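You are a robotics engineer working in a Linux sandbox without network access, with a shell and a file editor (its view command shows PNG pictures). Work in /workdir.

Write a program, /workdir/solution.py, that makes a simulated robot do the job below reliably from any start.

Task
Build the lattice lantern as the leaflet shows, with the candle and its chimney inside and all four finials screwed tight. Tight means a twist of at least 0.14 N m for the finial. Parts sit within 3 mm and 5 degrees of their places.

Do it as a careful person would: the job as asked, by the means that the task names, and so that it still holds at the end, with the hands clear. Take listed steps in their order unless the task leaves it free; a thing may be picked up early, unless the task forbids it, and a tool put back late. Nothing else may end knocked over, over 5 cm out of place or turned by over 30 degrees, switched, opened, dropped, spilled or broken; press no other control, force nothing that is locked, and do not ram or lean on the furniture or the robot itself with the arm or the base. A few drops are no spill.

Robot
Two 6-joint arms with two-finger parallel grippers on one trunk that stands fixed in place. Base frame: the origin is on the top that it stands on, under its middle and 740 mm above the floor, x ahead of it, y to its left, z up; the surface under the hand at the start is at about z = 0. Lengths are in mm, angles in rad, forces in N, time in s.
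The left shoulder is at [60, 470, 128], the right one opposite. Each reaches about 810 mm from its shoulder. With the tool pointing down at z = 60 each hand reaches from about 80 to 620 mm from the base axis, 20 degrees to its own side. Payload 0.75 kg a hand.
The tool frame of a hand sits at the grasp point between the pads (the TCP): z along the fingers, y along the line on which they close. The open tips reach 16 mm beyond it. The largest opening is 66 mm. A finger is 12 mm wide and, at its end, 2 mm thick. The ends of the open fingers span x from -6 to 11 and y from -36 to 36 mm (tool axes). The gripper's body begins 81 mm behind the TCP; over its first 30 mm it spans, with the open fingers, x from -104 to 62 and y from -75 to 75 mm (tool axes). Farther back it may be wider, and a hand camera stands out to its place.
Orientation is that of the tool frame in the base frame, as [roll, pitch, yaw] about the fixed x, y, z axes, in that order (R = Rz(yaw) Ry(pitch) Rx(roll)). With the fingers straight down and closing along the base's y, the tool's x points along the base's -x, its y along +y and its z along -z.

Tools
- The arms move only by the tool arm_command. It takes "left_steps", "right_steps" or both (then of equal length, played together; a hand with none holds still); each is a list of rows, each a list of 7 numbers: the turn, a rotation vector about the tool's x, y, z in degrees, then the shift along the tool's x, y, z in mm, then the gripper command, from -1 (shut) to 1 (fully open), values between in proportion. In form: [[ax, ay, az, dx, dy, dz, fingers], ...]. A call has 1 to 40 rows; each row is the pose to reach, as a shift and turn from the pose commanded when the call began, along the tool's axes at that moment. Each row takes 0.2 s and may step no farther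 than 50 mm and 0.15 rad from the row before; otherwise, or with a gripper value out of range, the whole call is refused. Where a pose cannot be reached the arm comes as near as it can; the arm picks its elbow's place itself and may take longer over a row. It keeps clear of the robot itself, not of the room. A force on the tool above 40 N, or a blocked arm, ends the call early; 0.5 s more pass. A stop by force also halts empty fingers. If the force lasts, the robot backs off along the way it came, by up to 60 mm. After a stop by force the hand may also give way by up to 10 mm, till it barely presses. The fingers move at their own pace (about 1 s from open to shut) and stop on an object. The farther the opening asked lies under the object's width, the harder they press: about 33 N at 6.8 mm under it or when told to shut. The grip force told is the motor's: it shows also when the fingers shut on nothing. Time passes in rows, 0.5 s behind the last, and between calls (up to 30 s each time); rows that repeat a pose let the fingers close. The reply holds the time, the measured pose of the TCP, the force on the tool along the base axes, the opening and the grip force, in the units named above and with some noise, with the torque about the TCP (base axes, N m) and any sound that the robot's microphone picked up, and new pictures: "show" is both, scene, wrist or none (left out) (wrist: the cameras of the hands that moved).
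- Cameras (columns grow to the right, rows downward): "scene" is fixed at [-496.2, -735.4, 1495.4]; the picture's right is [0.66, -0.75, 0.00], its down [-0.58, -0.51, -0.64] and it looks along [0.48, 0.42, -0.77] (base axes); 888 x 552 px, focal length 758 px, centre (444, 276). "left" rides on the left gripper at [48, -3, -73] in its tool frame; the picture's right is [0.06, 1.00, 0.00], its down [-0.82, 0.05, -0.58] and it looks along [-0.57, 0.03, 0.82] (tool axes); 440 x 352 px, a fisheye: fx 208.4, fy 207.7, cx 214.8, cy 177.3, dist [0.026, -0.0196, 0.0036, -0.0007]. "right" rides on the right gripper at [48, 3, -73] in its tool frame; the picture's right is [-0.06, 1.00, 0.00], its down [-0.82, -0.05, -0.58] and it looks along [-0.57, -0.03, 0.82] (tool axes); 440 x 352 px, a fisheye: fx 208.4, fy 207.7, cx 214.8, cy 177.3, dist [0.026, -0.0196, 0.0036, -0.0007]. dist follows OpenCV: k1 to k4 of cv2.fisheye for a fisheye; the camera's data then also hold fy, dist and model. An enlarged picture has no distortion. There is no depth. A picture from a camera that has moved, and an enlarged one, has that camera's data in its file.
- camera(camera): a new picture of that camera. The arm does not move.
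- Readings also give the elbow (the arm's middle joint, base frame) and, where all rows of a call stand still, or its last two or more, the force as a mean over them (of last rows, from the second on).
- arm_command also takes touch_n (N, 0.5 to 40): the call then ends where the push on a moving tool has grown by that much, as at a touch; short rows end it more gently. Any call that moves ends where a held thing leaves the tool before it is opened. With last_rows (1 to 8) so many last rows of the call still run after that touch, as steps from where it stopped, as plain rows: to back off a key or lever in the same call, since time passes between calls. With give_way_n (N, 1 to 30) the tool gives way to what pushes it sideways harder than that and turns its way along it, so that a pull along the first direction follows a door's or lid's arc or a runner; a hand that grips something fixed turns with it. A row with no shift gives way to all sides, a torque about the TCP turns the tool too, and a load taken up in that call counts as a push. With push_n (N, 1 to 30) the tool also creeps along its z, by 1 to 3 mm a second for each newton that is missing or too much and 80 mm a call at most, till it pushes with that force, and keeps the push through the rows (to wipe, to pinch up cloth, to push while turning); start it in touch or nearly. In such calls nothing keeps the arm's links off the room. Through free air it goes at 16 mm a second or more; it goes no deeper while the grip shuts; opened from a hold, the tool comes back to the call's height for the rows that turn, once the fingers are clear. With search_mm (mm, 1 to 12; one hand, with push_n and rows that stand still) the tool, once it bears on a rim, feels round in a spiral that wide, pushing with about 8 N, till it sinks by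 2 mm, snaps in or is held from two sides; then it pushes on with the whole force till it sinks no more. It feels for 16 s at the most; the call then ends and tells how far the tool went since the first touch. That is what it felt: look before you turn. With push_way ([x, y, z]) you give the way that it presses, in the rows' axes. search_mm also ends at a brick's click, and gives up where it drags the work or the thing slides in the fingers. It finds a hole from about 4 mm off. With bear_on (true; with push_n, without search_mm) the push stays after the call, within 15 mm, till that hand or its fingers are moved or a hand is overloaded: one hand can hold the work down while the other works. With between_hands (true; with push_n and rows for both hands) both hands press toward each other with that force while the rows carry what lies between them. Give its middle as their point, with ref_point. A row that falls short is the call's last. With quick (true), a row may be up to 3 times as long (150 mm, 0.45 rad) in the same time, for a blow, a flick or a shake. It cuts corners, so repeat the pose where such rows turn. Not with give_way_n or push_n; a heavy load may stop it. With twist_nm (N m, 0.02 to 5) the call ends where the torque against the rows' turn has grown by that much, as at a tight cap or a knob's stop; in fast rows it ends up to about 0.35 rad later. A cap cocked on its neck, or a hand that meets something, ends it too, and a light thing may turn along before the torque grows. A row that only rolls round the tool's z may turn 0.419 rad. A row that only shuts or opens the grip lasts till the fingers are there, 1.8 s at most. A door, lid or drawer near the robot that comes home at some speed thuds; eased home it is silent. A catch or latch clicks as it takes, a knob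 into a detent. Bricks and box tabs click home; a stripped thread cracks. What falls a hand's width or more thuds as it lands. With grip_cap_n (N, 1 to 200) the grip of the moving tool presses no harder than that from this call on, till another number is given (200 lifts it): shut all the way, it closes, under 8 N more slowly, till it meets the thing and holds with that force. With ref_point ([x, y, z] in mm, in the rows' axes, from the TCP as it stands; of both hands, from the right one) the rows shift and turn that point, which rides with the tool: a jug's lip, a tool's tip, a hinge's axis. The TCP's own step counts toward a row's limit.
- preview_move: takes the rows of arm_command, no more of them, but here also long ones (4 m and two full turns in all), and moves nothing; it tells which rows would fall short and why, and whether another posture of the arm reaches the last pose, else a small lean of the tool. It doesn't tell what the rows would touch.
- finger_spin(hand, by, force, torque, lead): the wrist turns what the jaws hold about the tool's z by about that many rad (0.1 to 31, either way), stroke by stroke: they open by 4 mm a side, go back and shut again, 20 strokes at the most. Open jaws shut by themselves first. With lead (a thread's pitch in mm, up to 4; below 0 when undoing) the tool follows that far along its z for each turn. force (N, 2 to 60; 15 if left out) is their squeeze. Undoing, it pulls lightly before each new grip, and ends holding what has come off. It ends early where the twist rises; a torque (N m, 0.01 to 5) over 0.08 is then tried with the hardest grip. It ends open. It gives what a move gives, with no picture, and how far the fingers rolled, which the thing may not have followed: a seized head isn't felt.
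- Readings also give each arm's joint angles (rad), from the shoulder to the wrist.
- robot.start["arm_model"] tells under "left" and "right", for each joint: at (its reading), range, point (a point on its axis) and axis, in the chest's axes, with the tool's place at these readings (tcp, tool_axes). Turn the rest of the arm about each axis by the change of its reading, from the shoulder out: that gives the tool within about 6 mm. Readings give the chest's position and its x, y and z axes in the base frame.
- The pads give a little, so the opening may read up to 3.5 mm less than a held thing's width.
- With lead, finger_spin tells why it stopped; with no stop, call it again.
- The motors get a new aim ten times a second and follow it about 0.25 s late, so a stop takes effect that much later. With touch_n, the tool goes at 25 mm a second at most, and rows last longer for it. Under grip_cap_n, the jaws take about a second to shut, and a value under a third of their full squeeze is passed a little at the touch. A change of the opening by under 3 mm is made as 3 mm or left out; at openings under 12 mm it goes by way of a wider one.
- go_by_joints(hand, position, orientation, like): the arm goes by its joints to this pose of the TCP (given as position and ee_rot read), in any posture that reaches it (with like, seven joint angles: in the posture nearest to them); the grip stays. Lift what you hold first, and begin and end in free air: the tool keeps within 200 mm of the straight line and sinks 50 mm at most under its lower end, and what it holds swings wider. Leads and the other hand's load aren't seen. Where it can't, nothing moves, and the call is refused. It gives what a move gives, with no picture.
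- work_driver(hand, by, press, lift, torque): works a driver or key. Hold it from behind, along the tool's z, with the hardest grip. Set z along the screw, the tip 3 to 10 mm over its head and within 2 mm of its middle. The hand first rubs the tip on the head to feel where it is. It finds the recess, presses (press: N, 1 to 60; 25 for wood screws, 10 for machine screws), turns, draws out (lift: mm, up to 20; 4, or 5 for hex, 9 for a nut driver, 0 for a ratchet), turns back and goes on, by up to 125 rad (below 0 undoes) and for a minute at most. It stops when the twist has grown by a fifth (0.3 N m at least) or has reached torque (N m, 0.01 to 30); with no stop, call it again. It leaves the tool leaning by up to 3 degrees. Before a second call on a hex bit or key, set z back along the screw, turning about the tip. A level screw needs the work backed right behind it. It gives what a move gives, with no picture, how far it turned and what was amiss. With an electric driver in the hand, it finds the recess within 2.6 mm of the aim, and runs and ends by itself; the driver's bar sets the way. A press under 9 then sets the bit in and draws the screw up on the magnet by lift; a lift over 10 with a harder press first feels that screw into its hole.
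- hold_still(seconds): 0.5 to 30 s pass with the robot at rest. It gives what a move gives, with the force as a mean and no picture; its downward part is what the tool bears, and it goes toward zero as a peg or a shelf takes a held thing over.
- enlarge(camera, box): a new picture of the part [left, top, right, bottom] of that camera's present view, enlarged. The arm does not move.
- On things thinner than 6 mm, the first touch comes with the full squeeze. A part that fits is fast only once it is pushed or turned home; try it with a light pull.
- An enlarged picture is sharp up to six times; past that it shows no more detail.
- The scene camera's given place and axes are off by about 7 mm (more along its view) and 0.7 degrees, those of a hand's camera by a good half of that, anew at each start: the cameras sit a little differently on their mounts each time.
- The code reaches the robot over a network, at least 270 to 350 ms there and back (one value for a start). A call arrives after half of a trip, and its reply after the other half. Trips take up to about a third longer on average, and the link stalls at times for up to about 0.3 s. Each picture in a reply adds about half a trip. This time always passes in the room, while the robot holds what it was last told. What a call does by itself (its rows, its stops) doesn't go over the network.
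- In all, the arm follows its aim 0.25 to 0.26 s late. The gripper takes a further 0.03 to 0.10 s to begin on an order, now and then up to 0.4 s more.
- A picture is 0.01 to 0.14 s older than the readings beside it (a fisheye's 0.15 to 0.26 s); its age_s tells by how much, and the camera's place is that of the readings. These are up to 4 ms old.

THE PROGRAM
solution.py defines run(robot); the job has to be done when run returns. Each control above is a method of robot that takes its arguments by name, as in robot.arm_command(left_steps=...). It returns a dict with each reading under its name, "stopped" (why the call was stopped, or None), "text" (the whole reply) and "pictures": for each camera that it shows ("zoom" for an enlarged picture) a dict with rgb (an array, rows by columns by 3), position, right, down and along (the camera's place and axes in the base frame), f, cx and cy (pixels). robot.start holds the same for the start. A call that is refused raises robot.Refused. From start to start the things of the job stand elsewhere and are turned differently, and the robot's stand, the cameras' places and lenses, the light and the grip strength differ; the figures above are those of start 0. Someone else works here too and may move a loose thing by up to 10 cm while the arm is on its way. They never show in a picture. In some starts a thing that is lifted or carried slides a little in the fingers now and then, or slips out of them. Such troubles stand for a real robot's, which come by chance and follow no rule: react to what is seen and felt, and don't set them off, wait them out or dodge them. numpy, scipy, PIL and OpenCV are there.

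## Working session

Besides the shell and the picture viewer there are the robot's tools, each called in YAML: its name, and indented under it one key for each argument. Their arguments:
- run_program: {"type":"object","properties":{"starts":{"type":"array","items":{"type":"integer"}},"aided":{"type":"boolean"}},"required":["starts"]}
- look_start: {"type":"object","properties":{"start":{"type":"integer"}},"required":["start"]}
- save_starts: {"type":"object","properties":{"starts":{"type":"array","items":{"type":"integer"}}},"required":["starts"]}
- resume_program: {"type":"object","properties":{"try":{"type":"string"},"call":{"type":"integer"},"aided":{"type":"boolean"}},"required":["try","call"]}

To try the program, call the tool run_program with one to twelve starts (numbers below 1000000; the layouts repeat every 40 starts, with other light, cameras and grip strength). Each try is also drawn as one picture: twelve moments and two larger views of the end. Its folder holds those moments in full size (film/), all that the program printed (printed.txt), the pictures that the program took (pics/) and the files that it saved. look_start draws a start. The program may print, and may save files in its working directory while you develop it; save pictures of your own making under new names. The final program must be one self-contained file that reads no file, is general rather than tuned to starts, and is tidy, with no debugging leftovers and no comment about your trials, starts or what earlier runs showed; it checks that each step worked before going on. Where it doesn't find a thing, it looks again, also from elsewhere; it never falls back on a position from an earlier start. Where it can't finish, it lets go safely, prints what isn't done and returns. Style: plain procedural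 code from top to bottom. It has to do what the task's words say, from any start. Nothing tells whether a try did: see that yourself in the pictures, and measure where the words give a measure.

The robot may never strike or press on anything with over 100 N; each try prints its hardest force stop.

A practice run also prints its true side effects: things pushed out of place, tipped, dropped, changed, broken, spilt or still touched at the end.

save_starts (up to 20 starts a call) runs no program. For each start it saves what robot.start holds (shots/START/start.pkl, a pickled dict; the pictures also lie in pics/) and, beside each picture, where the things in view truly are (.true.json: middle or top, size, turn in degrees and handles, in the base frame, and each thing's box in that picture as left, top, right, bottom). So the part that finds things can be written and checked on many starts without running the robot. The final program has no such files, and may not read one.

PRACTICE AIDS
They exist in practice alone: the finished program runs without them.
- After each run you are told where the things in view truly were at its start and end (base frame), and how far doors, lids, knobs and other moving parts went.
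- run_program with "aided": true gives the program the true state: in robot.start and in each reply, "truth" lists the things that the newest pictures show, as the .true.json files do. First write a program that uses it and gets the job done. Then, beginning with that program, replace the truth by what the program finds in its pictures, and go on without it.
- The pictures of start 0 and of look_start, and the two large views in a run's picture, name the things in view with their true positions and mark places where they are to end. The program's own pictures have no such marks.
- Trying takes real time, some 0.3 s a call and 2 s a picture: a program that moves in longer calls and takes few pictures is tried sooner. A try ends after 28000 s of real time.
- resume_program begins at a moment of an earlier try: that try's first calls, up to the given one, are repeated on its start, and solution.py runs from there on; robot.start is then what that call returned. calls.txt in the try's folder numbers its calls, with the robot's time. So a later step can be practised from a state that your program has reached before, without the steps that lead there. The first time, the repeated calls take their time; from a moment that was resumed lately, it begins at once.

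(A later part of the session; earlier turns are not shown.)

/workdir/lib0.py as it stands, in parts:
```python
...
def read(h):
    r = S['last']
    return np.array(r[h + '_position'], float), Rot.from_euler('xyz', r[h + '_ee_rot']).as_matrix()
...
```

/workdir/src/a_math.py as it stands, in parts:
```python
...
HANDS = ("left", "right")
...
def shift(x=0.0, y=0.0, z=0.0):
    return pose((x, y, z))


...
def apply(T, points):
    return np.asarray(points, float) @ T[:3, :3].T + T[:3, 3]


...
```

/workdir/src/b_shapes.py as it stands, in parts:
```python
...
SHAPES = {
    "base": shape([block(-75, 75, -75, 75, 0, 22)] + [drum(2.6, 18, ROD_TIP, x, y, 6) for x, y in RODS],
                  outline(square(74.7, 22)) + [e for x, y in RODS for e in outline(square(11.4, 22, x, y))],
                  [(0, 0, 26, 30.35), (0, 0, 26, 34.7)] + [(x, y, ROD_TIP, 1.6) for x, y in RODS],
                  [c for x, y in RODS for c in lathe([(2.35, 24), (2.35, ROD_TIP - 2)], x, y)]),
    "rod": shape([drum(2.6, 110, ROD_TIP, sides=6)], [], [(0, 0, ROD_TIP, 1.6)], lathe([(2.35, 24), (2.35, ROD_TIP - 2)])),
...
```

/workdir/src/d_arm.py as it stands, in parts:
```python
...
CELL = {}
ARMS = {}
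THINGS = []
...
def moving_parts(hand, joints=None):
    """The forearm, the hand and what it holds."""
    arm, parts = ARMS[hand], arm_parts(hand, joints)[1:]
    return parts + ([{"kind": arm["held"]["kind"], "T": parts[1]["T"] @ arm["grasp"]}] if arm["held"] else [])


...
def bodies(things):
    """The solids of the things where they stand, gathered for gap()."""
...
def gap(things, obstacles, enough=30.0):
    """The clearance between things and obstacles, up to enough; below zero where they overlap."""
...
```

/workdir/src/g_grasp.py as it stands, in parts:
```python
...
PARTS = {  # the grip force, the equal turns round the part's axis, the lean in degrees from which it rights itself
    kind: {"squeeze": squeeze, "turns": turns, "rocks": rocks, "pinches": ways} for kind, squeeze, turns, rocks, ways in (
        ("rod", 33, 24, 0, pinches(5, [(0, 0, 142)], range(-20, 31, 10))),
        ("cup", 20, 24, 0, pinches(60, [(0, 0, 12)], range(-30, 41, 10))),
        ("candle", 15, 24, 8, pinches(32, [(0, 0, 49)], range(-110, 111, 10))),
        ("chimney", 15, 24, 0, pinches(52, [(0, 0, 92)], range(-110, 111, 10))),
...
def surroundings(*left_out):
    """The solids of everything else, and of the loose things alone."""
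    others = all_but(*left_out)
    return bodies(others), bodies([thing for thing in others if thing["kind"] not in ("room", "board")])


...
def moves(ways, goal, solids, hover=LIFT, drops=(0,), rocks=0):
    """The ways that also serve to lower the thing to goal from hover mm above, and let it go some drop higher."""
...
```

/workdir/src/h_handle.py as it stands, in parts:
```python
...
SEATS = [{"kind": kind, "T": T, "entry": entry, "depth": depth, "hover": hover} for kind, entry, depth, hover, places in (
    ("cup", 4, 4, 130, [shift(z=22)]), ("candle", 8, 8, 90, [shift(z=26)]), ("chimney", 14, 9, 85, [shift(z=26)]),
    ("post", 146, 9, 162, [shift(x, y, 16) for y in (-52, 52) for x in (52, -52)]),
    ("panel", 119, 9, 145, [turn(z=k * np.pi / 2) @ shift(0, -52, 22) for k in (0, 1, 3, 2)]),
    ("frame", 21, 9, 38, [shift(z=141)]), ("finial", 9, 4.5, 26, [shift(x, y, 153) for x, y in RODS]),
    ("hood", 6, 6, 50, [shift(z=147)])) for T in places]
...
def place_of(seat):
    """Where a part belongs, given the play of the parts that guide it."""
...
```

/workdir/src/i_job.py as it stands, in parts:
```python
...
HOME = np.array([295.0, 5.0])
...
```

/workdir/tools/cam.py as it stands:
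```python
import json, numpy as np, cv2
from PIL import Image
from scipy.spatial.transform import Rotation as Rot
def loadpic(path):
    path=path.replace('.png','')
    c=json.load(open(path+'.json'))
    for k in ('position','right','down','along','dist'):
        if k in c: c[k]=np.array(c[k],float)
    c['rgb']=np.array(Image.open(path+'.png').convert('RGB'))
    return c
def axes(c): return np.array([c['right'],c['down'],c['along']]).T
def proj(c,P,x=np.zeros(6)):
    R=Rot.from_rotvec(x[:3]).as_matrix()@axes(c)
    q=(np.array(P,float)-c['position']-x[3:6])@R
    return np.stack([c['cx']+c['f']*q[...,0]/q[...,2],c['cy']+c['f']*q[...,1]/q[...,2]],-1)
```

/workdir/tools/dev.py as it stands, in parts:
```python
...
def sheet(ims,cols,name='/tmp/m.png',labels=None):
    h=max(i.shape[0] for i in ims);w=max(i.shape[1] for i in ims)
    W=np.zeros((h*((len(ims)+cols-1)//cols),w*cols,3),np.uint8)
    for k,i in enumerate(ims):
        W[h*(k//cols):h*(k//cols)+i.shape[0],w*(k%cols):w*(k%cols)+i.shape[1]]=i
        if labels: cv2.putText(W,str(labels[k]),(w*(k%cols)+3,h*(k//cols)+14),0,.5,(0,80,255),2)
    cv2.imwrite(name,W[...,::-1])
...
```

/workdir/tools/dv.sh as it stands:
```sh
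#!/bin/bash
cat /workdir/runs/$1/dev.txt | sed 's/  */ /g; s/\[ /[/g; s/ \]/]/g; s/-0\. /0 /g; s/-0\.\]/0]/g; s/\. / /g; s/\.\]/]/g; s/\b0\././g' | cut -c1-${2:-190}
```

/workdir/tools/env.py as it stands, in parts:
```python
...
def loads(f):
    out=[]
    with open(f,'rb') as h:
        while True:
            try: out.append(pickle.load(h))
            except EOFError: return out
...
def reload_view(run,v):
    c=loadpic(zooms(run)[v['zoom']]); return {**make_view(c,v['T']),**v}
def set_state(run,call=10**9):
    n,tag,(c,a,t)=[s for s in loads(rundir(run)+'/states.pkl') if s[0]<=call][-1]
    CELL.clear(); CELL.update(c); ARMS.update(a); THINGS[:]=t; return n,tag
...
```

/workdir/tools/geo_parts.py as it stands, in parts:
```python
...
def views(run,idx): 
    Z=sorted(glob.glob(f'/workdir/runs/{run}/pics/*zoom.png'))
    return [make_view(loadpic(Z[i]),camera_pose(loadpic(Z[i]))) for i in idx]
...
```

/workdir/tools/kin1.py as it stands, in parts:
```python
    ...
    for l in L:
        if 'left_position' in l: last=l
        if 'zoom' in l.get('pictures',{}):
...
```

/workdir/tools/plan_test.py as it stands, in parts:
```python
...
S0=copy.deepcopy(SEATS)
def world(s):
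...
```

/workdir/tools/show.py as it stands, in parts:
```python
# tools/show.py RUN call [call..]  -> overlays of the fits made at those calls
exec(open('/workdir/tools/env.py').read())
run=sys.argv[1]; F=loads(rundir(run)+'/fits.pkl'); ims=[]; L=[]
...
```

```bash
cd /workdir; for s in 25 0; do echo "=== $s"; tools/dv.sh 023_start$s 150 | grep -E "SURVEY|ID|WICK|PLAN|PLACE|RESULT|SETBACK|BASE|CHECK|STOPPED"; done
```

```text
=== 25
43 CHECKPOINT calibrated cpu 7
64 SURVEY [50 -550 570 420]
64 ID frame [360 -169 18] lean 0 s .63 -> .63
64 ID hood [408 -290 40] lean 0 s .71 -> .71
64 ID panel [239 161 71] lean 0 s .62 -> .62
64 ID panel [400 293 60] lean 0 s .51 -> .51
66 ID panel [239 206 71] lean 0 s .46 -> .60
68 ID panel [392 201 58] lean 0 s .34 -> .35
70 ID panel [388 195 70] lean 0 s .34 -> .31
72 ID panel [387 249 69] lean 0 s .34 -> .31
75 ID panel [317 -309 7] lean 96 s .33 -> .32
75 ID post [379 160 74] lean 0 s .68 -> .68
75 ID post [379 325 74] lean 0 s .66 -> .66
75 ID post [379 215 74] lean 0 s .65 -> .65
77 ID post [270 -305 16] lean 89 s .30 -> .31
79 ID post [353 -305 13] lean 90 s .21 -> .22
79 ID cup [180 -135 22] lean 1 s .61 -> .61
81 WICK [np.float64(.5124089750127706), np.float64(.025178189918299322)]
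81 ID candle [114 -51 16] lean 90 s .62 -> .63
84 ID chimney [257 340 33] lean 91 s .26 -> .25
86 ID chimney [223 276 64] lean 0 s .25 -> .25
89 ID chimney [315 -324 45] lean 111 s .23 -> .25
91 ID finial [236 -303 22] lean 100 s .59 -> .61
94 ID finial [166 95 21] lean 100 s .51 -> .54
97 ID finial [214 -21 22] lean 101 s .51 -> .56
99 ID finial [216 -21 21] lean 102 s .51 -> .21
101 ID finial [247 -128 21] lean 101 s .42 -> .55
123 SURVEY [50 -550 570 420]
126 ID panel [397 -305 11] lean 91 s .33 -> .34
128 ID panel [318 -309 6] lean 95 s .31 -> .29
130 ID panel [317 -305 13] lean 89 s .30 -> .30
132 ID panel [399 -307 6] lean 92 s .30 -> .38
134 ID post [269 -306 19] lean 86 s .29 -> .27
136 ID post [375 -304 13] lean 90 s .27 -> .27
138 ID post [269 -308 18] lean 88 s .27 -> .29
140 ID post [351 -305 11] lean 90 s .21 -> .19
143 ID chimney [256 247 37] lean 88 s .31 -> .29
145 ID chimney [249 338 48] lean 78 s .26 -> .23
147 ID chimney [246 273 38] lean 88 s .25 -> .25
169 SURVEY [50 -550 570 420]
169 ID panel [239 250 71] lean 0 s .59 -> .59
172 ID post [279 -304 15] lean 89 s .29 -> .27
175 ID post [542 283 13] lean 91 s .27 -> .28
178 ID chimney [312 -326 49] lean 112 s .29 -> .27
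178 CHECKPOINT end cpu 361
=== 0
41 CHECKPOINT calibrated cpu 7
62 SURVEY [50 -550 570 420]
62 ID frame [415 -171 18] lean 0 s .71 -> .71
62 ID hood [315 -377 37] lean 12 s .67 -> .67
62 ID panel [296 160 71] lean 1 s .58 -> .58
62 ID panel [295 249 71] lean 0 s .53 -> .53
62 ID panel [296 204 71] lean 0 s .52 -> .52
62 ID panel [465 289 64] lean 0 s .51 -> .51
62 ID post [436 159 75] lean 0 s .70 -> .70
62 ID post [436 323 75] lean 0 s .69 -> .69
62 ID post [436 214 75] lean 0 s .68 -> .68
62 ID post [436 214 75] lean 0 s .68 -> .68
62 ID cup [275 -140 21] lean 0 s .72 -> .72
65 WICK [np.float64(.6221704342633013), np.float64(.005912298212932994)]
65 ID candle [156 -125 15] lean 87 s .62 -> .63
67 ID chimney [239 -261 63] lean 0 s .39 -> .49
70 ID finial [185 178 9] lean 101 s .52 -> .55
74 ID finial [220 -68 21] lean 101 s .52 -> .55
76 ID finial [347 -264 21] lean 100 s .52 -> .58
79 ID finial [375 169 22] lean 101 s .50 -> .53
79 CHECKPOINT stock cpu 149
79 PLAN finial right tilt 60 drop 0 merit -4 [234 -73 24] lean 101 [423 -468 4]
100 PLACE finial [6.61 .92 -1.23] 1.4435021419084593 .5262366663733613
114 BASE [352.16 -18.88] .4827649128193393
130 BASE [315.85 22.72] 2.840171112403954
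143 BASE [298.77 3.96] 3.873756427236666
143 CHECKPOINT towed cpu 156
143 PLAN cup right tilt 10 drop 0 merit -12 [275 -141 12] lean 0 seat
173 RESULT cup [-.06 .11 .05 .03 -.16 .11] [np.float64(.7), np.float64(.7)]
173 CHECKPOINT seat0 cpu 159
173 PLAN candle right tilt 70 drop 0 merit -18 [186 -124 14] lean 87 seat
206 RESULT candle [.22 .63 -1.12 0 .14 .06] [np.float64(.66), np.float64(.66)]
206 CHECKPOINT seat1 cpu 161
206 PLAN chimney right tilt 20 drop 0 merit -2 [239 -260 11] lean 0 seat
238 RESULT chimney [.1 -1.81 4.31 -.12 -.06 .63] [np.float64(.21), np.float64(.2)]
243 SURVEY [166 -125 426 135]
246 ID chimney [306 -146 63] lean 0 s .26 -> .28
268 SURVEY [50 -550 570 420]
290 SURVEY [50 -550 570 420]
290 SETBACK no hand can take the part as it lies
312 SURVEY [50 -550 570 420]
312 SETBACK no hand can take the part as it lies
334 SURVEY [50 -550 570 420]
334 SETBACK no hand can take the part as it lies
356 SURVEY [50 -550 570 420]
356 SETBACK no hand can take the part as it lies
378 SURVEY [50 -550 570 420]
378 SETBACK no hand can take the part as it lies
400 SURVEY [50 -550 570 420]
403 ID chimney [302 -153 66] lean 0 s .30 -> .28
403 SETBACK no hand can take the part as it lies
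425 SURVEY [50 -550 570 420]
428 ID chimney [234 -114 44] lean 85 s .25 -> .29
428 SETBACK no hand can take the part as it lies
428 CHECKPOINT end cpu 271
```

View /workdir/runs/023_start0/film.png

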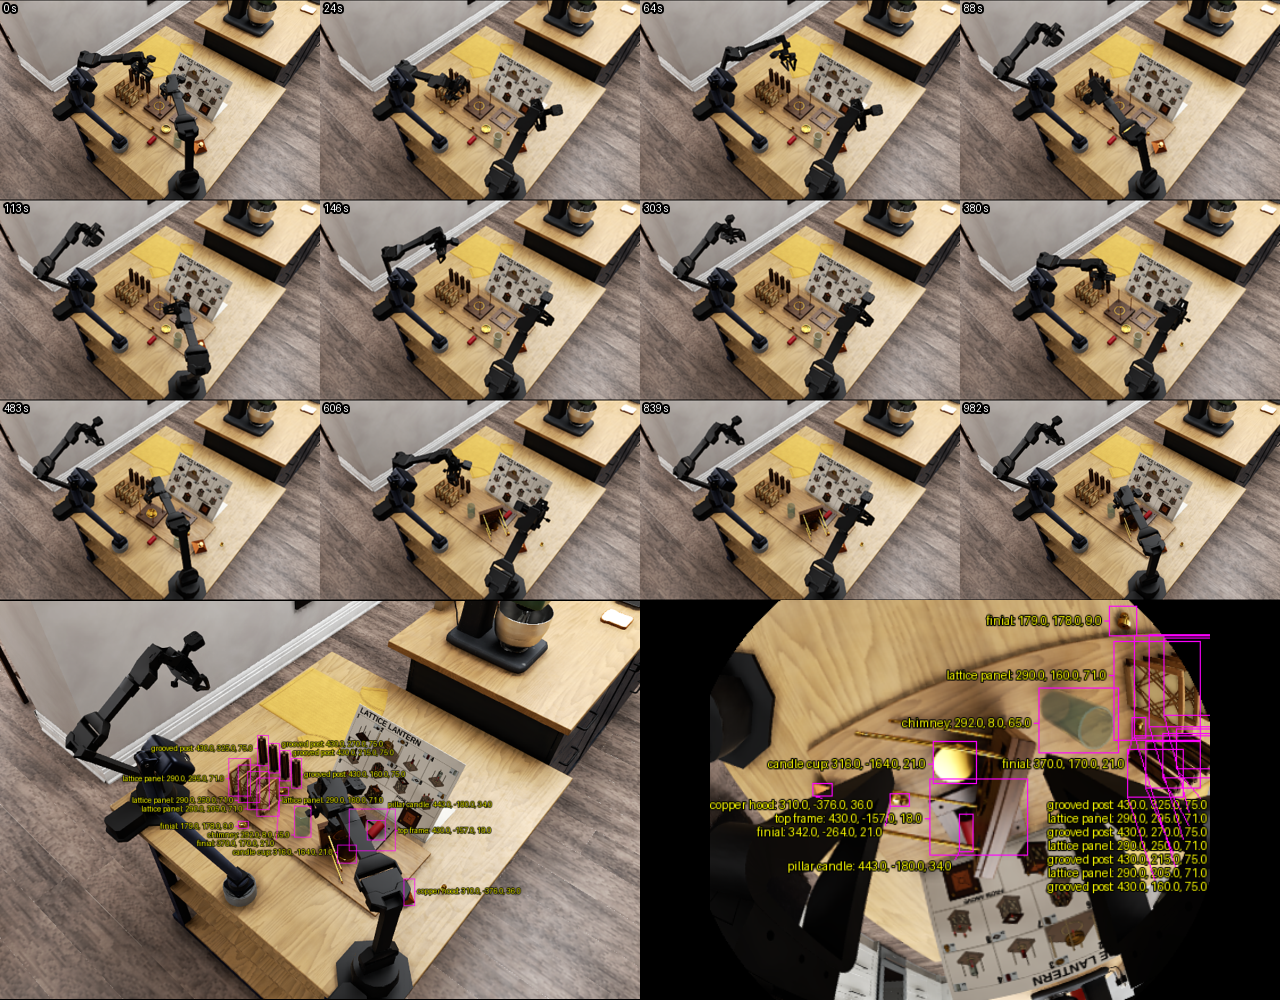

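```bash
cd /workdir && tools/dv.sh 023_start0 170 | awk '$1>=173 && $1<=225' | grep -v servo; ls runs/023_start0/film
```

```text
173 fit cup .70 base .72 | l171 .71/687 r172 .69/599 s173 .72/878 | [.1 .2 -1.9 -.1 0 0] [0 .1 0 0 0 .1]
173 fit cup .70 base .72 | l171 .70/688 r172 .70/602 s173 .72/879 | [.3 .5 .9 -.1 -.2 0] [0 0 0 0 0 0]
173 RESULT cup [-.06 .11 .05 .03 -.16 .11] [np.float64(.7), np.float64(.7)]
173 CHECKPOINT seat0 cpu 159
173 PLAN candle right tilt 70 drop 0 merit -18 [186 -124 14] lean 87 seat
177 fit candle .67 | r176 .70/137 s177 .55/53 | [.7 -.9 .3 0 -.1 -.3] [.2 .1 .1 0 0 0]
178 move_ -> [.9 -.3 -.8 0 -.1 0] z 34.7 lead [1 -2 5 -7 -10 4] Fz 5
179 move_ -> [.6 .8 -.3 0 0 -.4] z 17.2 lead [-2 1 -2 -5 -4 8] Fz 5
183 fingers right (0, 15) 30.6 12.1 
184 move_ -> [.6 -.8 -.1 -.4 -.2 .1] z 59.3 lead [1 -34 -15 2 7 -6] Fz -8
189 fit candle .64 base .71 | r187 .66/594 l188 .64/1035 s189 .76/432 | [.4 -.5 .7 0 2.2 0] [.2 .9 0 0 0 0]
190 move_ -> [-.6 1.4 1.3 .3 -.2 .4] z 51.7 lead [4 -6 6 -12 -1 8] Fz 4
193 fit candle .62 base .73 | r191 .67/421 l192 .64/747 s193 .74/660 | [.3 0 -.9 -.1 .1 0] [-.1 -.2 0 0 0 0]
201 move_ -> [.4 .8 .5 .1 .1 .2] z 36.5 lead [-1 -5 3 -8 -5 3] Fz 5
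202 fingers right (40,) 39.6 .0 
203 move_ -> [.4 -1.1 -1.1 -.1 -.4 -.1] z 174.1 lead [-1 -43 -9 -3 6 4] Fz -7
206 fit candle .66 base .72 | l204 .66/783 r205 .66/523 s206 .78/411 | [-.5 -.5 -3.1 0 -.1 0] [-.1 .2 0 0 0 -.1]
206 fit candle .66 base .73 | l204 .67/784 r205 .66/524 s206 .78/411 | [-.1 .2 .4 .1 0 0] [0 0 0 0 0 0]
206 RESULT candle [.22 .63 -1.12 0 .14 .06] [np.float64(.66), np.float64(.66)]
206 CHECKPOINT seat1 cpu 161
206 PLAN chimney right tilt 20 drop 0 merit -2 [239 -260 11] lean 0 seat
210 fit chimney .53 | r209 .55/157 s210 .49/123 | [.2 -.6 .1 -.2 .4 0] [0 .2 0 0 0 0]
211 move_ -> [-.4 -.1 -3.6 -.6 .4 .4] z 124.4 lead [0 9 5 3 -8 -8] Fz 13
212 move_ -> [-1.5 -1.1 -4.3 -.6 .6 .3] z 108.1 lead [3 9 9 1 -9 -11] Fz 13
214 fingers right (0, 15) 50.1 15.5 
215 move_ -> [.2 -2.5 -.8 -.4 .2 0] z 56.5 lead [-3 -32 -13 1 5 -3] Fz -9
220 fit chimney .30 base .04 | r218 .12/999 l219 .06/926 s220 .05/748 | [4.6 5.9 .1 .4 -.5 0] [-.6 -.1 0 0 0 .1]
221 move_ -> [-1.4 0 .1 0 .3 -.3] z 58.9 lead [4 -46 2 -3 -4 10] Fz 2
224 fit chimney .39 base .05 | r222 .16/916 l223 .09/966 s224 .07/552 | [.6 .4 .8 2.3 -2.3 0] [.5 1.3 0 0 0 .4]
00_0s.png
01_24s.png
02_64s.png
03_88s.png
04_113s.png
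05_146s.png
06_303s.png
07_380s.png
08_483s.png
09_606s.png
10_839s.png
11_982s.png
```

```bash
cd /workdir && for s in 6 14; do echo "=== $s"; tools/dv.sh 023_start$s 150 | grep -E "SURVEY|ID|WICK|PLAN|PLACE|RESULT|SETBACK|BASE|CHECK|STOPPED"; done
```

```text
=== 6
43 CHECKPOINT calibrated cpu 8
64 SURVEY [50 -550 570 420]
64 ID frame [363 -185 18] lean 0 s .70 -> .70
64 ID hood [426 -351 39] lean 0 s .67 -> .67
64 ID panel [243 161 71] lean 0 s .55 -> .55
66 ID panel [242 205 71] lean 1 s .49 -> .61
68 ID panel [404 240 59] lean 0 s .47 -> .42
70 ID panel [372 188 71] lean 0 s .44 -> .40
72 ID panel [394 266 60] lean 0 s .39 -> .33
74 ID panel [399 233 71] lean 0 s .32 -> .42
76 ID panel [320 208 71] lean 0 s .30 -> .22
76 ID post [383 327 74] lean 0 s .65 -> .65
76 ID post [383 162 74] lean 0 s .64 -> .64
76 ID post [383 272 74] lean 0 s .62 -> .62
76 ID post [383 217 74] lean 0 s .61 -> .61
76 ID cup [221 -199 21] lean 1 s .63 -> .63
76 ID candle [313 -308 42] lean 0 s .72 -> .72
76 ID chimney [185 -342 64] lean 0 s .50 -> .50
76 ID finial [136 86 15] lean 0 s .58 -> .58
78 ID finial [201 62 21] lean 105 s .54 -> .56
80 ID finial [204 56 22] lean 101 s .53 -> .18
83 ID finial [147 -54 18] lean 27 s .29 -> .27
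86 ID finial [243 314 21] lean 95 s .27 -> .30
88 ID finial [202 301 22] lean 98 s .25 -> .20
91 ID finial [280 -353 17] lean 23 s .20 -> .19
113 SURVEY [50 -550 570 420]
113 ID panel [242 296 71] lean 0 s .55 -> .55
116 ID panel [312 -308 6] lean 90 s .54 -> .38
116 ID panel [243 251 71] lean 0 s .52 -> .52
116 ID finial [135 86 15] lean 0 s .57 -> .57
119 ID finial [145 -65 9] lean 98 s .30 -> .48
119 CHECKPOINT stock cpu 206
119 PLAN finial right tilt -100 drop 0 merit -16 [210 51 25] lean 105 [122 -202 13]
133 STOPPED stopped in row 9 (right hand): the force on the tool passed its limit at 56 N (the readings are from after the stop); the commanded pose i
133 SETBACK stopped in row 9 (right hand): the force on the tool passed its limit at 56 N (the readings are from after the stop); the commanded pose i
145 PLACE finial [-1.78 -1.54 0] 100.74587361113304 .5846105640223023
145 PLAN finial right tilt -100 drop 0 merit -13 [208 50 24] lean 100 [129 -212 13]
164 PLACE finial [3.67 10.9 -.82] 101.20798186912512 .584022213240957
178 BASE [310.04 -11.32] -1.5490921216512965
194 BASE [298.96 1.73] -1.509724284551395
194 CHECKPOINT towed cpu 210
194 PLAN cup right tilt 10 drop 0 merit -12 [221 -199 12] lean 1 seat
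230 RESULT cup [-.41 .14 .17 -.13 .2 .08] [np.float64(.6), np.float64(.6)]
230 CHECKPOINT seat0 cpu 212
230 PLAN candle right tilt -10 drop 0 merit -6 [313 -308 12] lean 0 seat
266 RESULT candle [.1 .58 -.48 .28 -.36 .17] [np.float64(.58), np.float64(.63)]
266 CHECKPOINT seat1 cpu 215
266 PLAN chimney right tilt 20 drop 0 merit -1 [185 -342 11] lean 0 seat
303 RESULT chimney [1.04 -.16 .02 -.65 .15 0] [np.float64(.56), np.float64(.56)]
303 CHECKPOINT seat2 cpu 218
303 PLAN post left tilt 45 drop 10 merit -15 [383 327 12] lean 0 seat
354 RESULT post [.37 1 6.18 .59 -.39 .14] [np.float64(.71), np.float64(.71)]
354 PLAN post right tilt 15 drop 0 merit -2 [349 -51 34] lean 0 seat
372 RESULT post [1.16 1.08 2.66 -.01 -.2 -5.44] [np.float64(.55), np.float64(.49)]
372 PLAN post right tilt 15 drop 0 merit -3 [349 -52 31] lean 0 seat
387 RESULT post [.3 -.94 -.09 -.34 .06 .31] [np.float64(.54), np.float64(.53)]
387 CHECKPOINT seat3 cpu 224
387 PLAN post left tilt 35 drop 0 merit -9 [383 272 12] lean 0 seat
442 RESULT post [.24 .42 5.77 .38 -.38 .3] [np.float64(.63), np.float64(.54)]
442 PLAN post right tilt 15 drop 0 merit -2 [245 -48 34] lean 0 seat
462 RESULT post [-.45 .49 5.9 -.02 .4 -.17] [np.float64(.65), np.float64(.65)]
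462 PLAN post right tilt 15 drop 0 merit -2 [245 -48 34] lean 0 seat
478 RESULT post [-.13 .9 5.92 .54 -.07 -.24] [np.float64(.64), np.float64(.64)]
478 PLAN post right tilt 15 drop 0 merit -2 [246 -48 34] lean 0 seat
494 RESULT post [.14 .51 6.08 .48 -.08 .84] [np.float64(.64), np.float64(.65)]
494 PLAN post right tilt 15 drop 0 merit -2 [246 -48 34] lean 0 seat
514 RESULT post [.11 .47 5.99 .43 -.02 -.53] [np.float64(.64), np.float64(.65)]
514 PLAN post right tilt 15 drop 0 merit -2 [245 -48 34] lean 0 seat
532 RESULT post [.11 .53 6.25 .46 -.07 -.24] [np.float64(.65), np.float64(.65)]
532 PLAN post right tilt 15 drop 0 merit -2 [246 -49 34] lean 0 seat
550 RESULT post [.73 .88 6.04 .57 -.5 .02] [np.float64(.61), np.float64(.61)]
550 PLAN post right tilt 15 drop 0 merit -2 [246 -48 34] lean 0 seat
566 CHECKPOINT end cpu 238
=== 14
42 CHECKPOINT calibrated cpu 7
63 SURVEY [50 -550 570 420]
63 ID frame [406 -220 18] lean 0 s .69 -> .69
63 ID hood [443 -357 39] lean 0 s .64 -> .64
63 ID panel [286 110 71] lean 0 s .58 -> .58
65 ID panel [433 251 71] lean 0 s .44 -> .41
67 ID panel [441 182 59] lean 0 s .41 -> .36
69 ID panel [395 199 70] lean 0 s .38 -> .40
71 ID panel [441 155 59] lean 0 s .33 -> .32
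73 ID panel [428 139 73] lean 0 s .31 -> .29
75 ID panel [445 85 70] lean 0 s .27 -> .26
75 ID post [426 274 74] lean 0 s .70 -> .70
75 ID post [426 220 74] lean 0 s .67 -> .67
75 ID post [426 164 74] lean 0 s .63 -> .63
75 ID post [426 110 75] lean 0 s .62 -> .62
75 ID cup [266 -190 20] lean 0 s .57 -> .57
75 ID candle [225 -253 42] lean 0 s .68 -> .68
78 ID chimney [228 -397 63] lean 0 s .44 -> .46
81 ID finial [191 74 10] lean 101 s .50 -> .52
83 ID finial [243 26 22] lean 101 s .46 -> .51
86 ID finial [286 -258 21] lean 101 s .45 -> .49
89 ID finial [246 18 22] lean 102 s .45 -> .18
91 ID finial [186 44 9] lean 119 s .40 -> .23
93 ID finial [315 245 24] lean 135 s .38 -> .30
95 ID finial [314 239 25] lean 136 s .28 -> .26
97 ID finial [255 199 28] lean 1 s .27 -> .24
99 ID finial [255 199 28] lean 2 s .27 -> .23
101 ID finial [289 215 23] lean 99 s .21 -> .22
123 SURVEY [50 -550 570 420]
123 ID panel [286 154 71] lean 0 s .60 -> .60
123 ID panel [286 199 71] lean 0 s .56 -> .56
125 ID panel [286 244 71] lean 0 s .48 -> .60
128 ID finial [217 -81 21] lean 102 s .42 -> .51
128 CHECKPOINT stock cpu 213
128 PLAN finial right tilt 100 drop 0 merit -12 [234 14 25] lean 101 [137 -165 13]
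144 PLACE finial [.48 .16 -.05] 102.5815157213597 .49466414117491075
144 PLAN finial right tilt 60 drop 0 merit -4 [230 -88 25] lean 102 [437 -477 4]
161 PLACE finial [4.84 -.93 .1] .7145487321604775 .5172052403979208
176 BASE [320.26 13.37] 1.416094405893622
189 BASE [305.27 -4.78] .9400734775660208
202 BASE [295.32 5.07] 1.098623682039355
202 CHECKPOINT towed cpu 224
202 PLAN cup right tilt 10 drop 0 merit -12 [266 -190 11] lean 0 seat
235 RESULT cup [-.37 .06 .18 .16 .22 -.1] [np.float64(.63), np.float64(.63)]
235 CHECKPOINT seat0 cpu 226
235 PLAN candle right tilt -10 drop 0 merit -6 [225 -253 12] lean 0 seat
264 RESULT candle [.45 -.06 -.43 .2 -.22 0] [np.float64(.63), np.float64(.63)]
264 CHECKPOINT seat1 cpu 229
264 PLAN chimney right tilt 20 drop 0 merit -2 [228 -397 11] lean 0 seat
295 RESULT chimney [.28 -.22 -.39 .05 -.14 .27] [np.float64(.44), np.float64(.47)]
295 CHECKPOINT seat2 cpu 232
295 PLAN post left tilt 45 drop 10 merit -14 [427 275 12] lean 0 seat
333 RESULT post [.05 .59 5.94 .42 -.26 -.76] [np.float64(.66), np.float64(.66)]
333 PLAN post right tilt 15 drop 0 merit -2 [348 -46 34] lean 0 seat
350 RESULT post [-.33 0 5.28 -.31 .45 -.44] [np.float64(.65), np.float64(.63)]
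350 PLAN post right tilt 15 drop 0 merit -2 [349 -46 33] lean 0 seat
366 RESULT post [.99 1.01 5.44 .27 -.12 -.38] [np.float64(.68), np.float64(.67)]
366 PLAN post right tilt 15 drop 0 merit -2 [349 -46 33] lean 0 seat
382 RESULT post [.44 .47 5.03 -.1 .31 -4.02] [np.float64(.61), np.float64(.6)]
382 PLAN post right tilt 15 drop 0 merit -2 [349 -45 33] lean 0 seat
398 RESULT post [-.22 -.33 5.35 -.3 .4 -.46] [np.float64(.66), np.float64(.65)]
398 PLAN post right tilt 15 drop 0 merit -2 [350 -45 33] lean 0 seat
413 RESULT post [-.25 -.21 5.35 -.36 .42 -.86] [np.float64(.65), np.float64(.66)]
413 PLAN post right tilt 15 drop 0 merit -2 [351 -44 33] lean 0 seat
430 RESULT post [-.35 -1.03 5.57 -.6 .46 .02] [np.float64(.66), np.float64(.67)]
430 PLAN post right tilt 15 drop 0 merit -2 [351 -43 34] lean 0 seat
444 CHECKPOINT end cpu 243
```

```bash
cd /workdir && for s in 6 14 0 25; do d=runs/023_start$s; echo $s $(ls $d/pics/*.png | wc -l) $(stat -c %y $d/dev.txt | cut -c12-19) $(ls -t --time-style=full-iso -l $d/pics | sed -n '2p;$p' | awk '{print $7}' | cut -c1-8); done; stat -c %y solution.py; ls runs/023_start6; du -sh runs; df -h . | tail -1; tools/dv.sh 023_start6 170 | awk '$1>=119 && $1<=164' | cut -c1-150; sed -n '206,211p' runs/023_start0/calls.txt | cut -c1-200
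```

```text
6 188 11:24:21 00:00:00 00:00:00
14 170 11:18:45 00:00:00 00:00:00
0 227 11:15:38 00:00:00 00:00:00
25 101 11:11:41 00:00:00 00:00:00
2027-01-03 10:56:12.360138119 +0000
calls.txt
dev.txt
film
film.png
fits.pkl
moves.pkl
pics
pins.pkl
printed.txt
reads.pkl
solution.py
states.pkl
surveys.pkl
views.pkl
882M	runs
/dev/vda        252G  2.4G   79G   3% /
119 ID finial [145 -65 9] lean 98 s .30 -> .48
119 CHECKPOINT stock cpu 206
119 PLAN finial right tilt -100 drop 0 merit -16 [210 51 25] lean 105 [122 -202 13]
123 fit finial .58 | r122 .56/163 s123 .59/52 | [0 -.1 -.2 .1 .1 0] [0 .1 .1 0 0 0]
124 move_ -> [-.2 -1.7 .2 0 -.1 -.2] z 41.4 lead [3 -9 13 -7 -10 10] Fz 5
125 servo [-.1 -1.2 -.5] z 40.1
126 move_ -> [-.9 -.7 1 .1 .1 .1] z 23.6 lead [4 -9 12 -6 -11 8] Fz 5
127 servo [-.9 -.7 0] z 23.6
128 servo [-.3 -.5 .6] z 23.0
129 fingers right (0, 25) 21.0 21.8 
130 move_ -> [.1 .4 .1 .2 .1 0] z 70.1 lead [1 -51 -14 3 -1 -5] Fz -9
132 move_ -> [.3 .1 -1.4 -.6 0 -.1] z 36.2 lead [-4 7 -3 -5 -1 1] Fz 7
133 STOPPED stopped in row 9 (right hand): the force on the tool passed its limit at 56 N (the readings are from after the stop); the commanded pose i
133 SETBACK stopped in row 9 (right hand): the force on the tool passed its limit at 56 N (the readings are from after the stop); the commanded pose i
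136 move_ -> [-.7 .8 .4 .4 -.1 0] z 46.8 lead [-4 -6 8 -1 -15 4] Fz 5
137 servo [-1 .8 2.8] z 42.4
138 servo [-1.3 1.9 3.1] z 42.0
139 servo [-1.2 .1 -.8] z 45.9
140 move_ -> [.4 -.6 -1.1 -.2 -.1 0] z 25.3 lead [4 -1 4 -7 -7 4] Fz 6
141 servo [.5 -.7 -1] z 21.2
142 fingers right (29,) 28.3 .1 
143 move_ -> [1.2 -.1 1 .1 -.1 .1] z 66.1 lead [1 -51 -15 5 2 -7] Fz -8
145 PLACE finial [-1.78 -1.54 0] 100.74587361113304 .5846105640223023
145 PLAN finial right tilt -100 drop 0 merit -13 [208 50 24] lean 100 [129 -212 13]
148 fit finial .57 | r147 .53/163 s148 .63/90 | [0 .1 -.2 .2 .2 -.1] [0 .1 .2 0 0 0]
149 move_ -> [.2 .4 .5 .1 -.2 -.2] z 40.3 lead [-3 -4 4 0 -10 3] Fz 4
150 move_ -> [-.1 .8 .2 .1 -.1 .1] z 23.6 lead [-2 -3 2 -1 -9 3] Fz 4
151 servo [.2 1.4 2.5] z 20.3
152 servo [-.6 .6 2.7] z 20.1
153 servo [-.7 0 .9] z 21.9
154 fingers right (0, 25) 19.7 22.6 
155 move_ -> [.6 .4 .8 0 .2 .2] z 68.1 lead [-1 -49 -23 3 7 -6] Fz -9
157 move_ -> [.4 -.7 -1.3 -.6 0 .2] z 36.2 lead [2 5 0 -2 -2 2] Fz 6
158 servo [.2 .2 .9] z 31.9
159 move_ -> [-1.2 .2 -2.7 -.3 .1 -.1] z 14.5 lead [4 7 3 2 -11 5] Fz 14
160 servo [-1.4 .1 -1.1] z 11.1
161 fingers right (29,) 29.6 .0 
162 move_ -> [1.6 -1.1 -.1 -.4 .1 .3] z 54.8 lead [-1 -27 -18 2 9 -4] Fz -10
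164 PLACE finial [3.67 10.9 -.82] 101.20798186912512 .584022213240957
206 533.9 s enlarge
207 538.7 s arm_command
208 545.0 s arm_command
209 545.3 s enlarge
210 545.8 s enlarge
211 547.5 s arm_command
```

```bash
cd /workdir
cat tools/dev.py; python3 - <<'E'
exec(open('/workdir/tools/env.py').read())
R=loads('runs/023_start0/reads.pkl'); set_state('023_start0',206)
for r in R:
    if 202<=r['call']<=208: print(r['call'],r['text'][:120].replace('\n',' '),r.get('sound'),r['right_position'],r['left_position'])
V=[v for v in loads('runs/023_start0/views.pkl') if 204<=v['call']<=210]
sheet([cv2.resize(reload_view('023_start0',v)['rgb'].astype(np.uint8),(500,400)) for v in V],3,labels=[str(v['call']) for v in V])
for h in HANDS:
    print(h,ARMS[h]['joints'],[(p['kind'],round(gap([p],bodies([CELL['base']])),1)) for p in moving_parts(h)])
E
```

```text
import sys,glob,json,pickle,time
sys.path.insert(0,'/workdir/tools')
from cam import loadpic
def overlay(view,targets,things=(),scale=1,col=(0,255,0)):
    im=cv2.resize(np.clip(view['rgb'],0,255).astype(np.uint8),None,fx=scale,fy=scale,interpolation=cv2.INTER_CUBIC)
    eye=view['T'][:3,3]
    for t in targets:
        P,_=contour(t,eye)
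        if not len(P): continue
        P=P[~hidden(eye,P,list(things)+list(targets)+view['robot'])]
        P=P[apply(inverse(view['T']),P)[:,2]>10]
        for u,v in (project(view,P)+.5)*scale-.5:
            if abs(u)<5000 and abs(v)<5000: cv2.circle(im,(int(u*16),int(v*16)),10,col,-1,cv2.LINE_AA,4)
    return im
def sheet(ims,cols,name='/tmp/m.png',labels=None):
    h=max(i.shape[0] for i in ims);w=max(i.shape[1] for i in ims)
    W=np.zeros((h*((len(ims)+cols-1)//cols),w*cols,3),np.uint8)
    for k,i in enumerate(ims):
        W[h*(k//cols):h*(k//cols)+i.shape[0],w*(k%cols):w*(k%cols)+i.shape[1]]=i
        if labels: cv2.putText(W,str(labels[k]),(w*(k%cols)+3,h*(k//cols)+14),0,.5,(0,80,255),2)
    cv2.imwrite(name,W[...,::-1])
np.set_printoptions(suppress=True,linewidth=200,precision=2)
202 clock: 529.3 left_position: [340.5, 186.3, 214.5] left_ee_rot: [-3.105, 0.887, 1.328] left_ft_force: [0.4, 0.1, 4.9] lef None [289.2, -5.9, 82.4] [340.5, 186.3, 214.5]
203 clock: 532.5 left_position: [340.5, 186.4, 214.5] left_ee_rot: [-3.105, 0.887, 1.328] left_ft_force: [0.9, -0.1, 5.1] le None [288.5, -4.6, 172.3] [340.5, 186.4, 214.5]
207 clock: 538.7 left_position: [307.7, 446.7, 394.3] left_ee_rot: [2.543, -0.017, 1.45] left_ft_force: [2.6, -1.9, -7.4] le None [288.5, -4.6, 172.4] [307.7, 446.7, 394.3]
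208 clock: 545.0 left_position: [307.7, 446.7, 394.4] left_ee_rot: [2.543, -0.017, 1.45] left_ft_force: [2.3, -2.1, -7.2] le None [237.7, -256.8, 159.1] [307.7, 446.7, 394.4]
left [-0.39  0.02  1.85 -0.92  1.31  1.71] [('forearm', 30.0), ('hand', 30.0), ('finger+', 30.0), ('finger-', 30.0)]
right [ 1.48  0.47  1.55 -1.32  1.32 -1.15] [('forearm', 30.0), ('hand', np.float64(25.0)), ('finger+', np.float64(5.6)), ('finger-', np.float64(6.7))]
```

View /tmp/m.png

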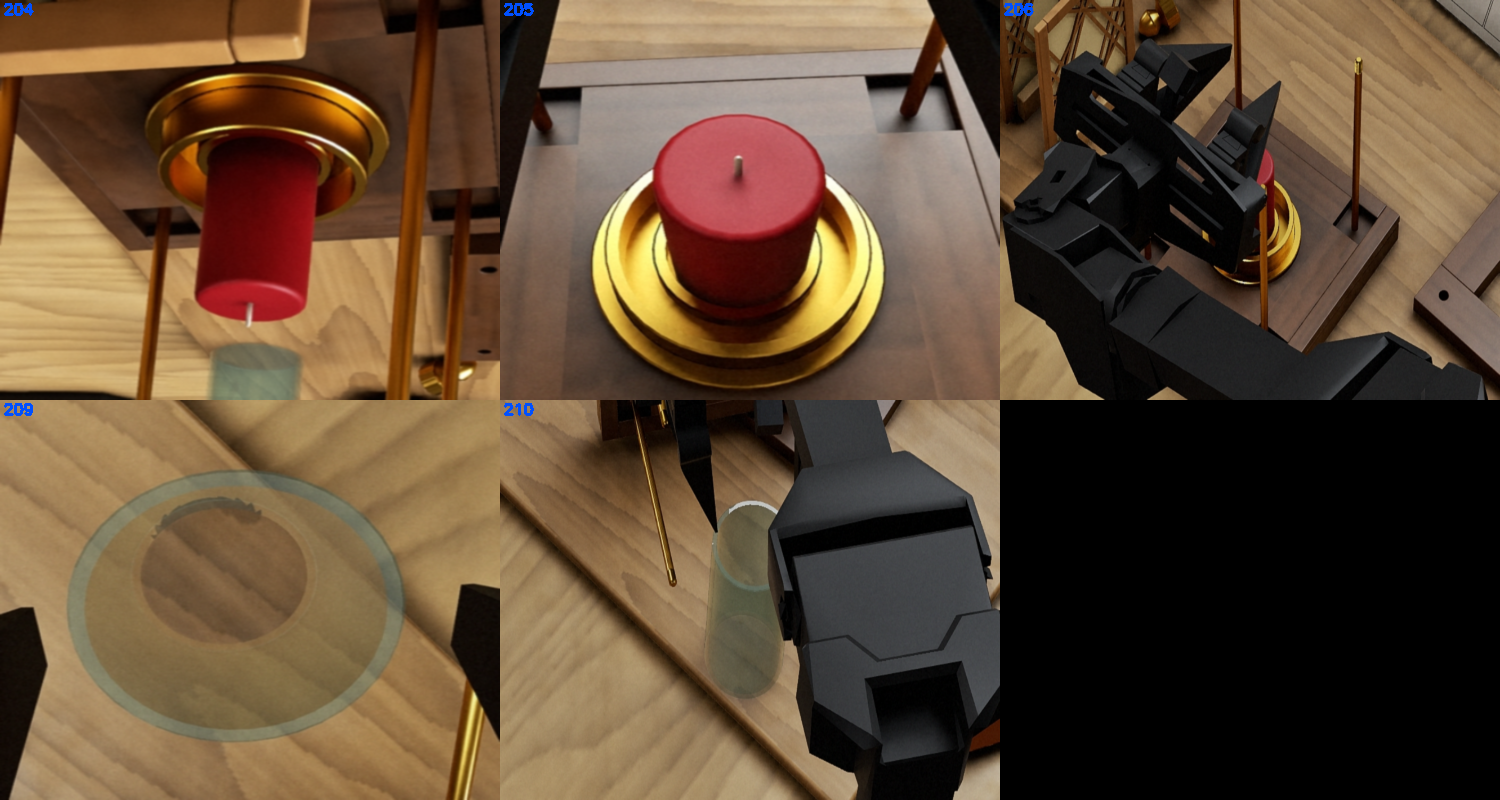

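```bash
cd /workdir && cat > tools/map.py <<'E'
exec(open('/workdir/tools/plan_test.py').read().rsplit("if __name__",1)[0])
def topmap(sc=0.55):
    im=np.full((int(640*sc),int(980*sc),3),255,np.uint8); px=lambda P:(np.c_[430-P[:,1],600-P[:,0]]*sc).astype(np.int32)
    col={'finial':(255,0,0),'base':(120,60,0),'room':(150,150,150),'board':(220,200,160)}
    for t in THINGS+[{'kind':'base','T':shift(*HOME,12),'c':(0,200,0)}]:
        for b in SHAPES[t['kind']]['solids'][t['kind']=='room':]:
            cv2.polylines(im,[cv2.convexHull(px(apply(t['T'],b['corners'])))],True,t.get('c',col.get(t['kind'],(0,0,0))),1)
    return im
if __name__=='__main__':
    S=eval(sys.argv[1]); ims=[]
    for s in S: world(s); ims.append(topmap())
    sheet(ims,3,labels=S)
E
python3 tools/map.py "[3,11,21,27,31,4,8,32,33]"
```

```text
(no output)
```

View /tmp/m.png

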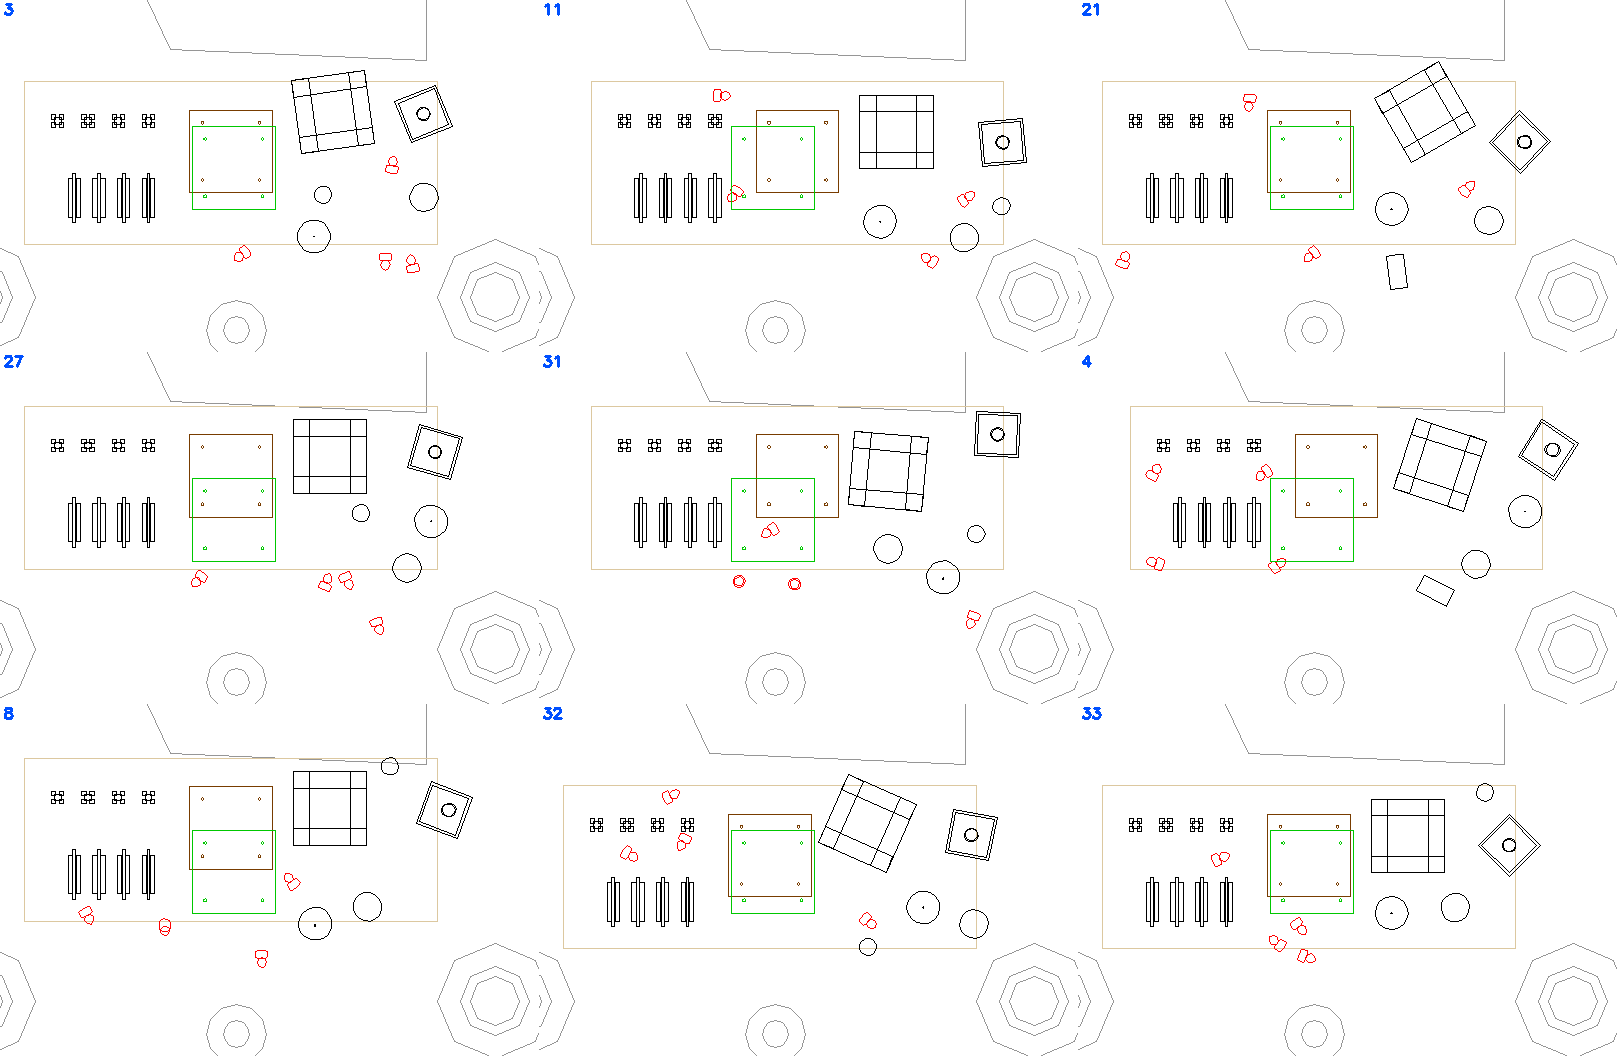

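```bash
cd /workdir && cat > /tmp/homemap.py <<'E'
exec(open('/workdir/tools/plan_test.py').read().rsplit("if __name__",1)[0])
world(11); room=THINGS[0]; board=CELL['board']
for x in eval(sys.argv[1]):
  row=[]
  for y in (-55,-35,-15,5,25):
    SEATS[:]=copy.deepcopy(S0); CELL['base']['T']=shift(x,y,12); THINGS[:]=[room,board,CELL['base']]; W={}
    for seat in SEATS:
        k=seat['kind']; t={'kind':k,'T':place_of(seat)}; tl=0 if k=='finial' else 70
        ways=[dict(p,hand=h,thing=t) for p in PARTS[k]['pinches'] if abs(p['tilt'])<=tl for h in (['left'] if k in('post','panel') else HANDS if k=='finial' else ['right'])]
        m=moves(ways,place_of(seat),surroundings(),seat['hover'],(0,10,20,30) if k in('post','panel') else (0,))
        W.setdefault(k,[]).append(m[0]['merit'] if m else -99); THINGS.append(t)
    row.append(' '.join('%2d'%-min(v) for v in W.values()))
  print(x,' | '.join(row),flush=True)
E
(python3 /tmp/homemap.py "[250,265,280]" > /tmp/p1.txt &); python3 /tmp/homemap.py "[295,310,325]"; sleep 5; cat /tmp/p1.txt
```

```text
295 10  1  0 23 99  4 99  0 | 10  2  1 19 99  4 99  1 | 11  5  1 16 30  4 25  1 | 12  6  1 12 23  5 22  1 | 16 11  1 10 20  5 99  1
310 10  1  1 26 99  4 99  0 | 11  3  1 22 99  4 99  1 | 11  5  1 18 30  4 99  1 | 13  8  1 15 24  5 25  1 | 18 13  2 11 20  6 99  1
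325 10  1  1 28 99  4 99  0 | 11  5  1 24 99  4 99  0 | 12  6  1 20 31  5 99  1 | 15 10  1 17 24  5 99  1 | 20 16  4 13 20  6 99  1
250 10  1  0 18 99  4 99  0 | 10  1  0 14 99  4 23  0 | 10  2  1 10 39  4 18  1 | 11  5  1  9 26  4 16  1 | 12  6  1  8 20  5 20  1
265 10  1  0 19 99  4 99  0 | 10  1  0 16 99  4 26  0 | 11  3  1 12 36  4 20  1 | 11  5  1 10 25  4 18  1 | 12  7  1  8 19  5 23  1
280 10  1  0 21 99  4 99  0 | 10  1  1 18 99  4 99  1 | 11  4  1 14 29  4 22  1 | 11  5  1 10 23  4 20  1 | 14  9  1 10 20  5 26  1
```

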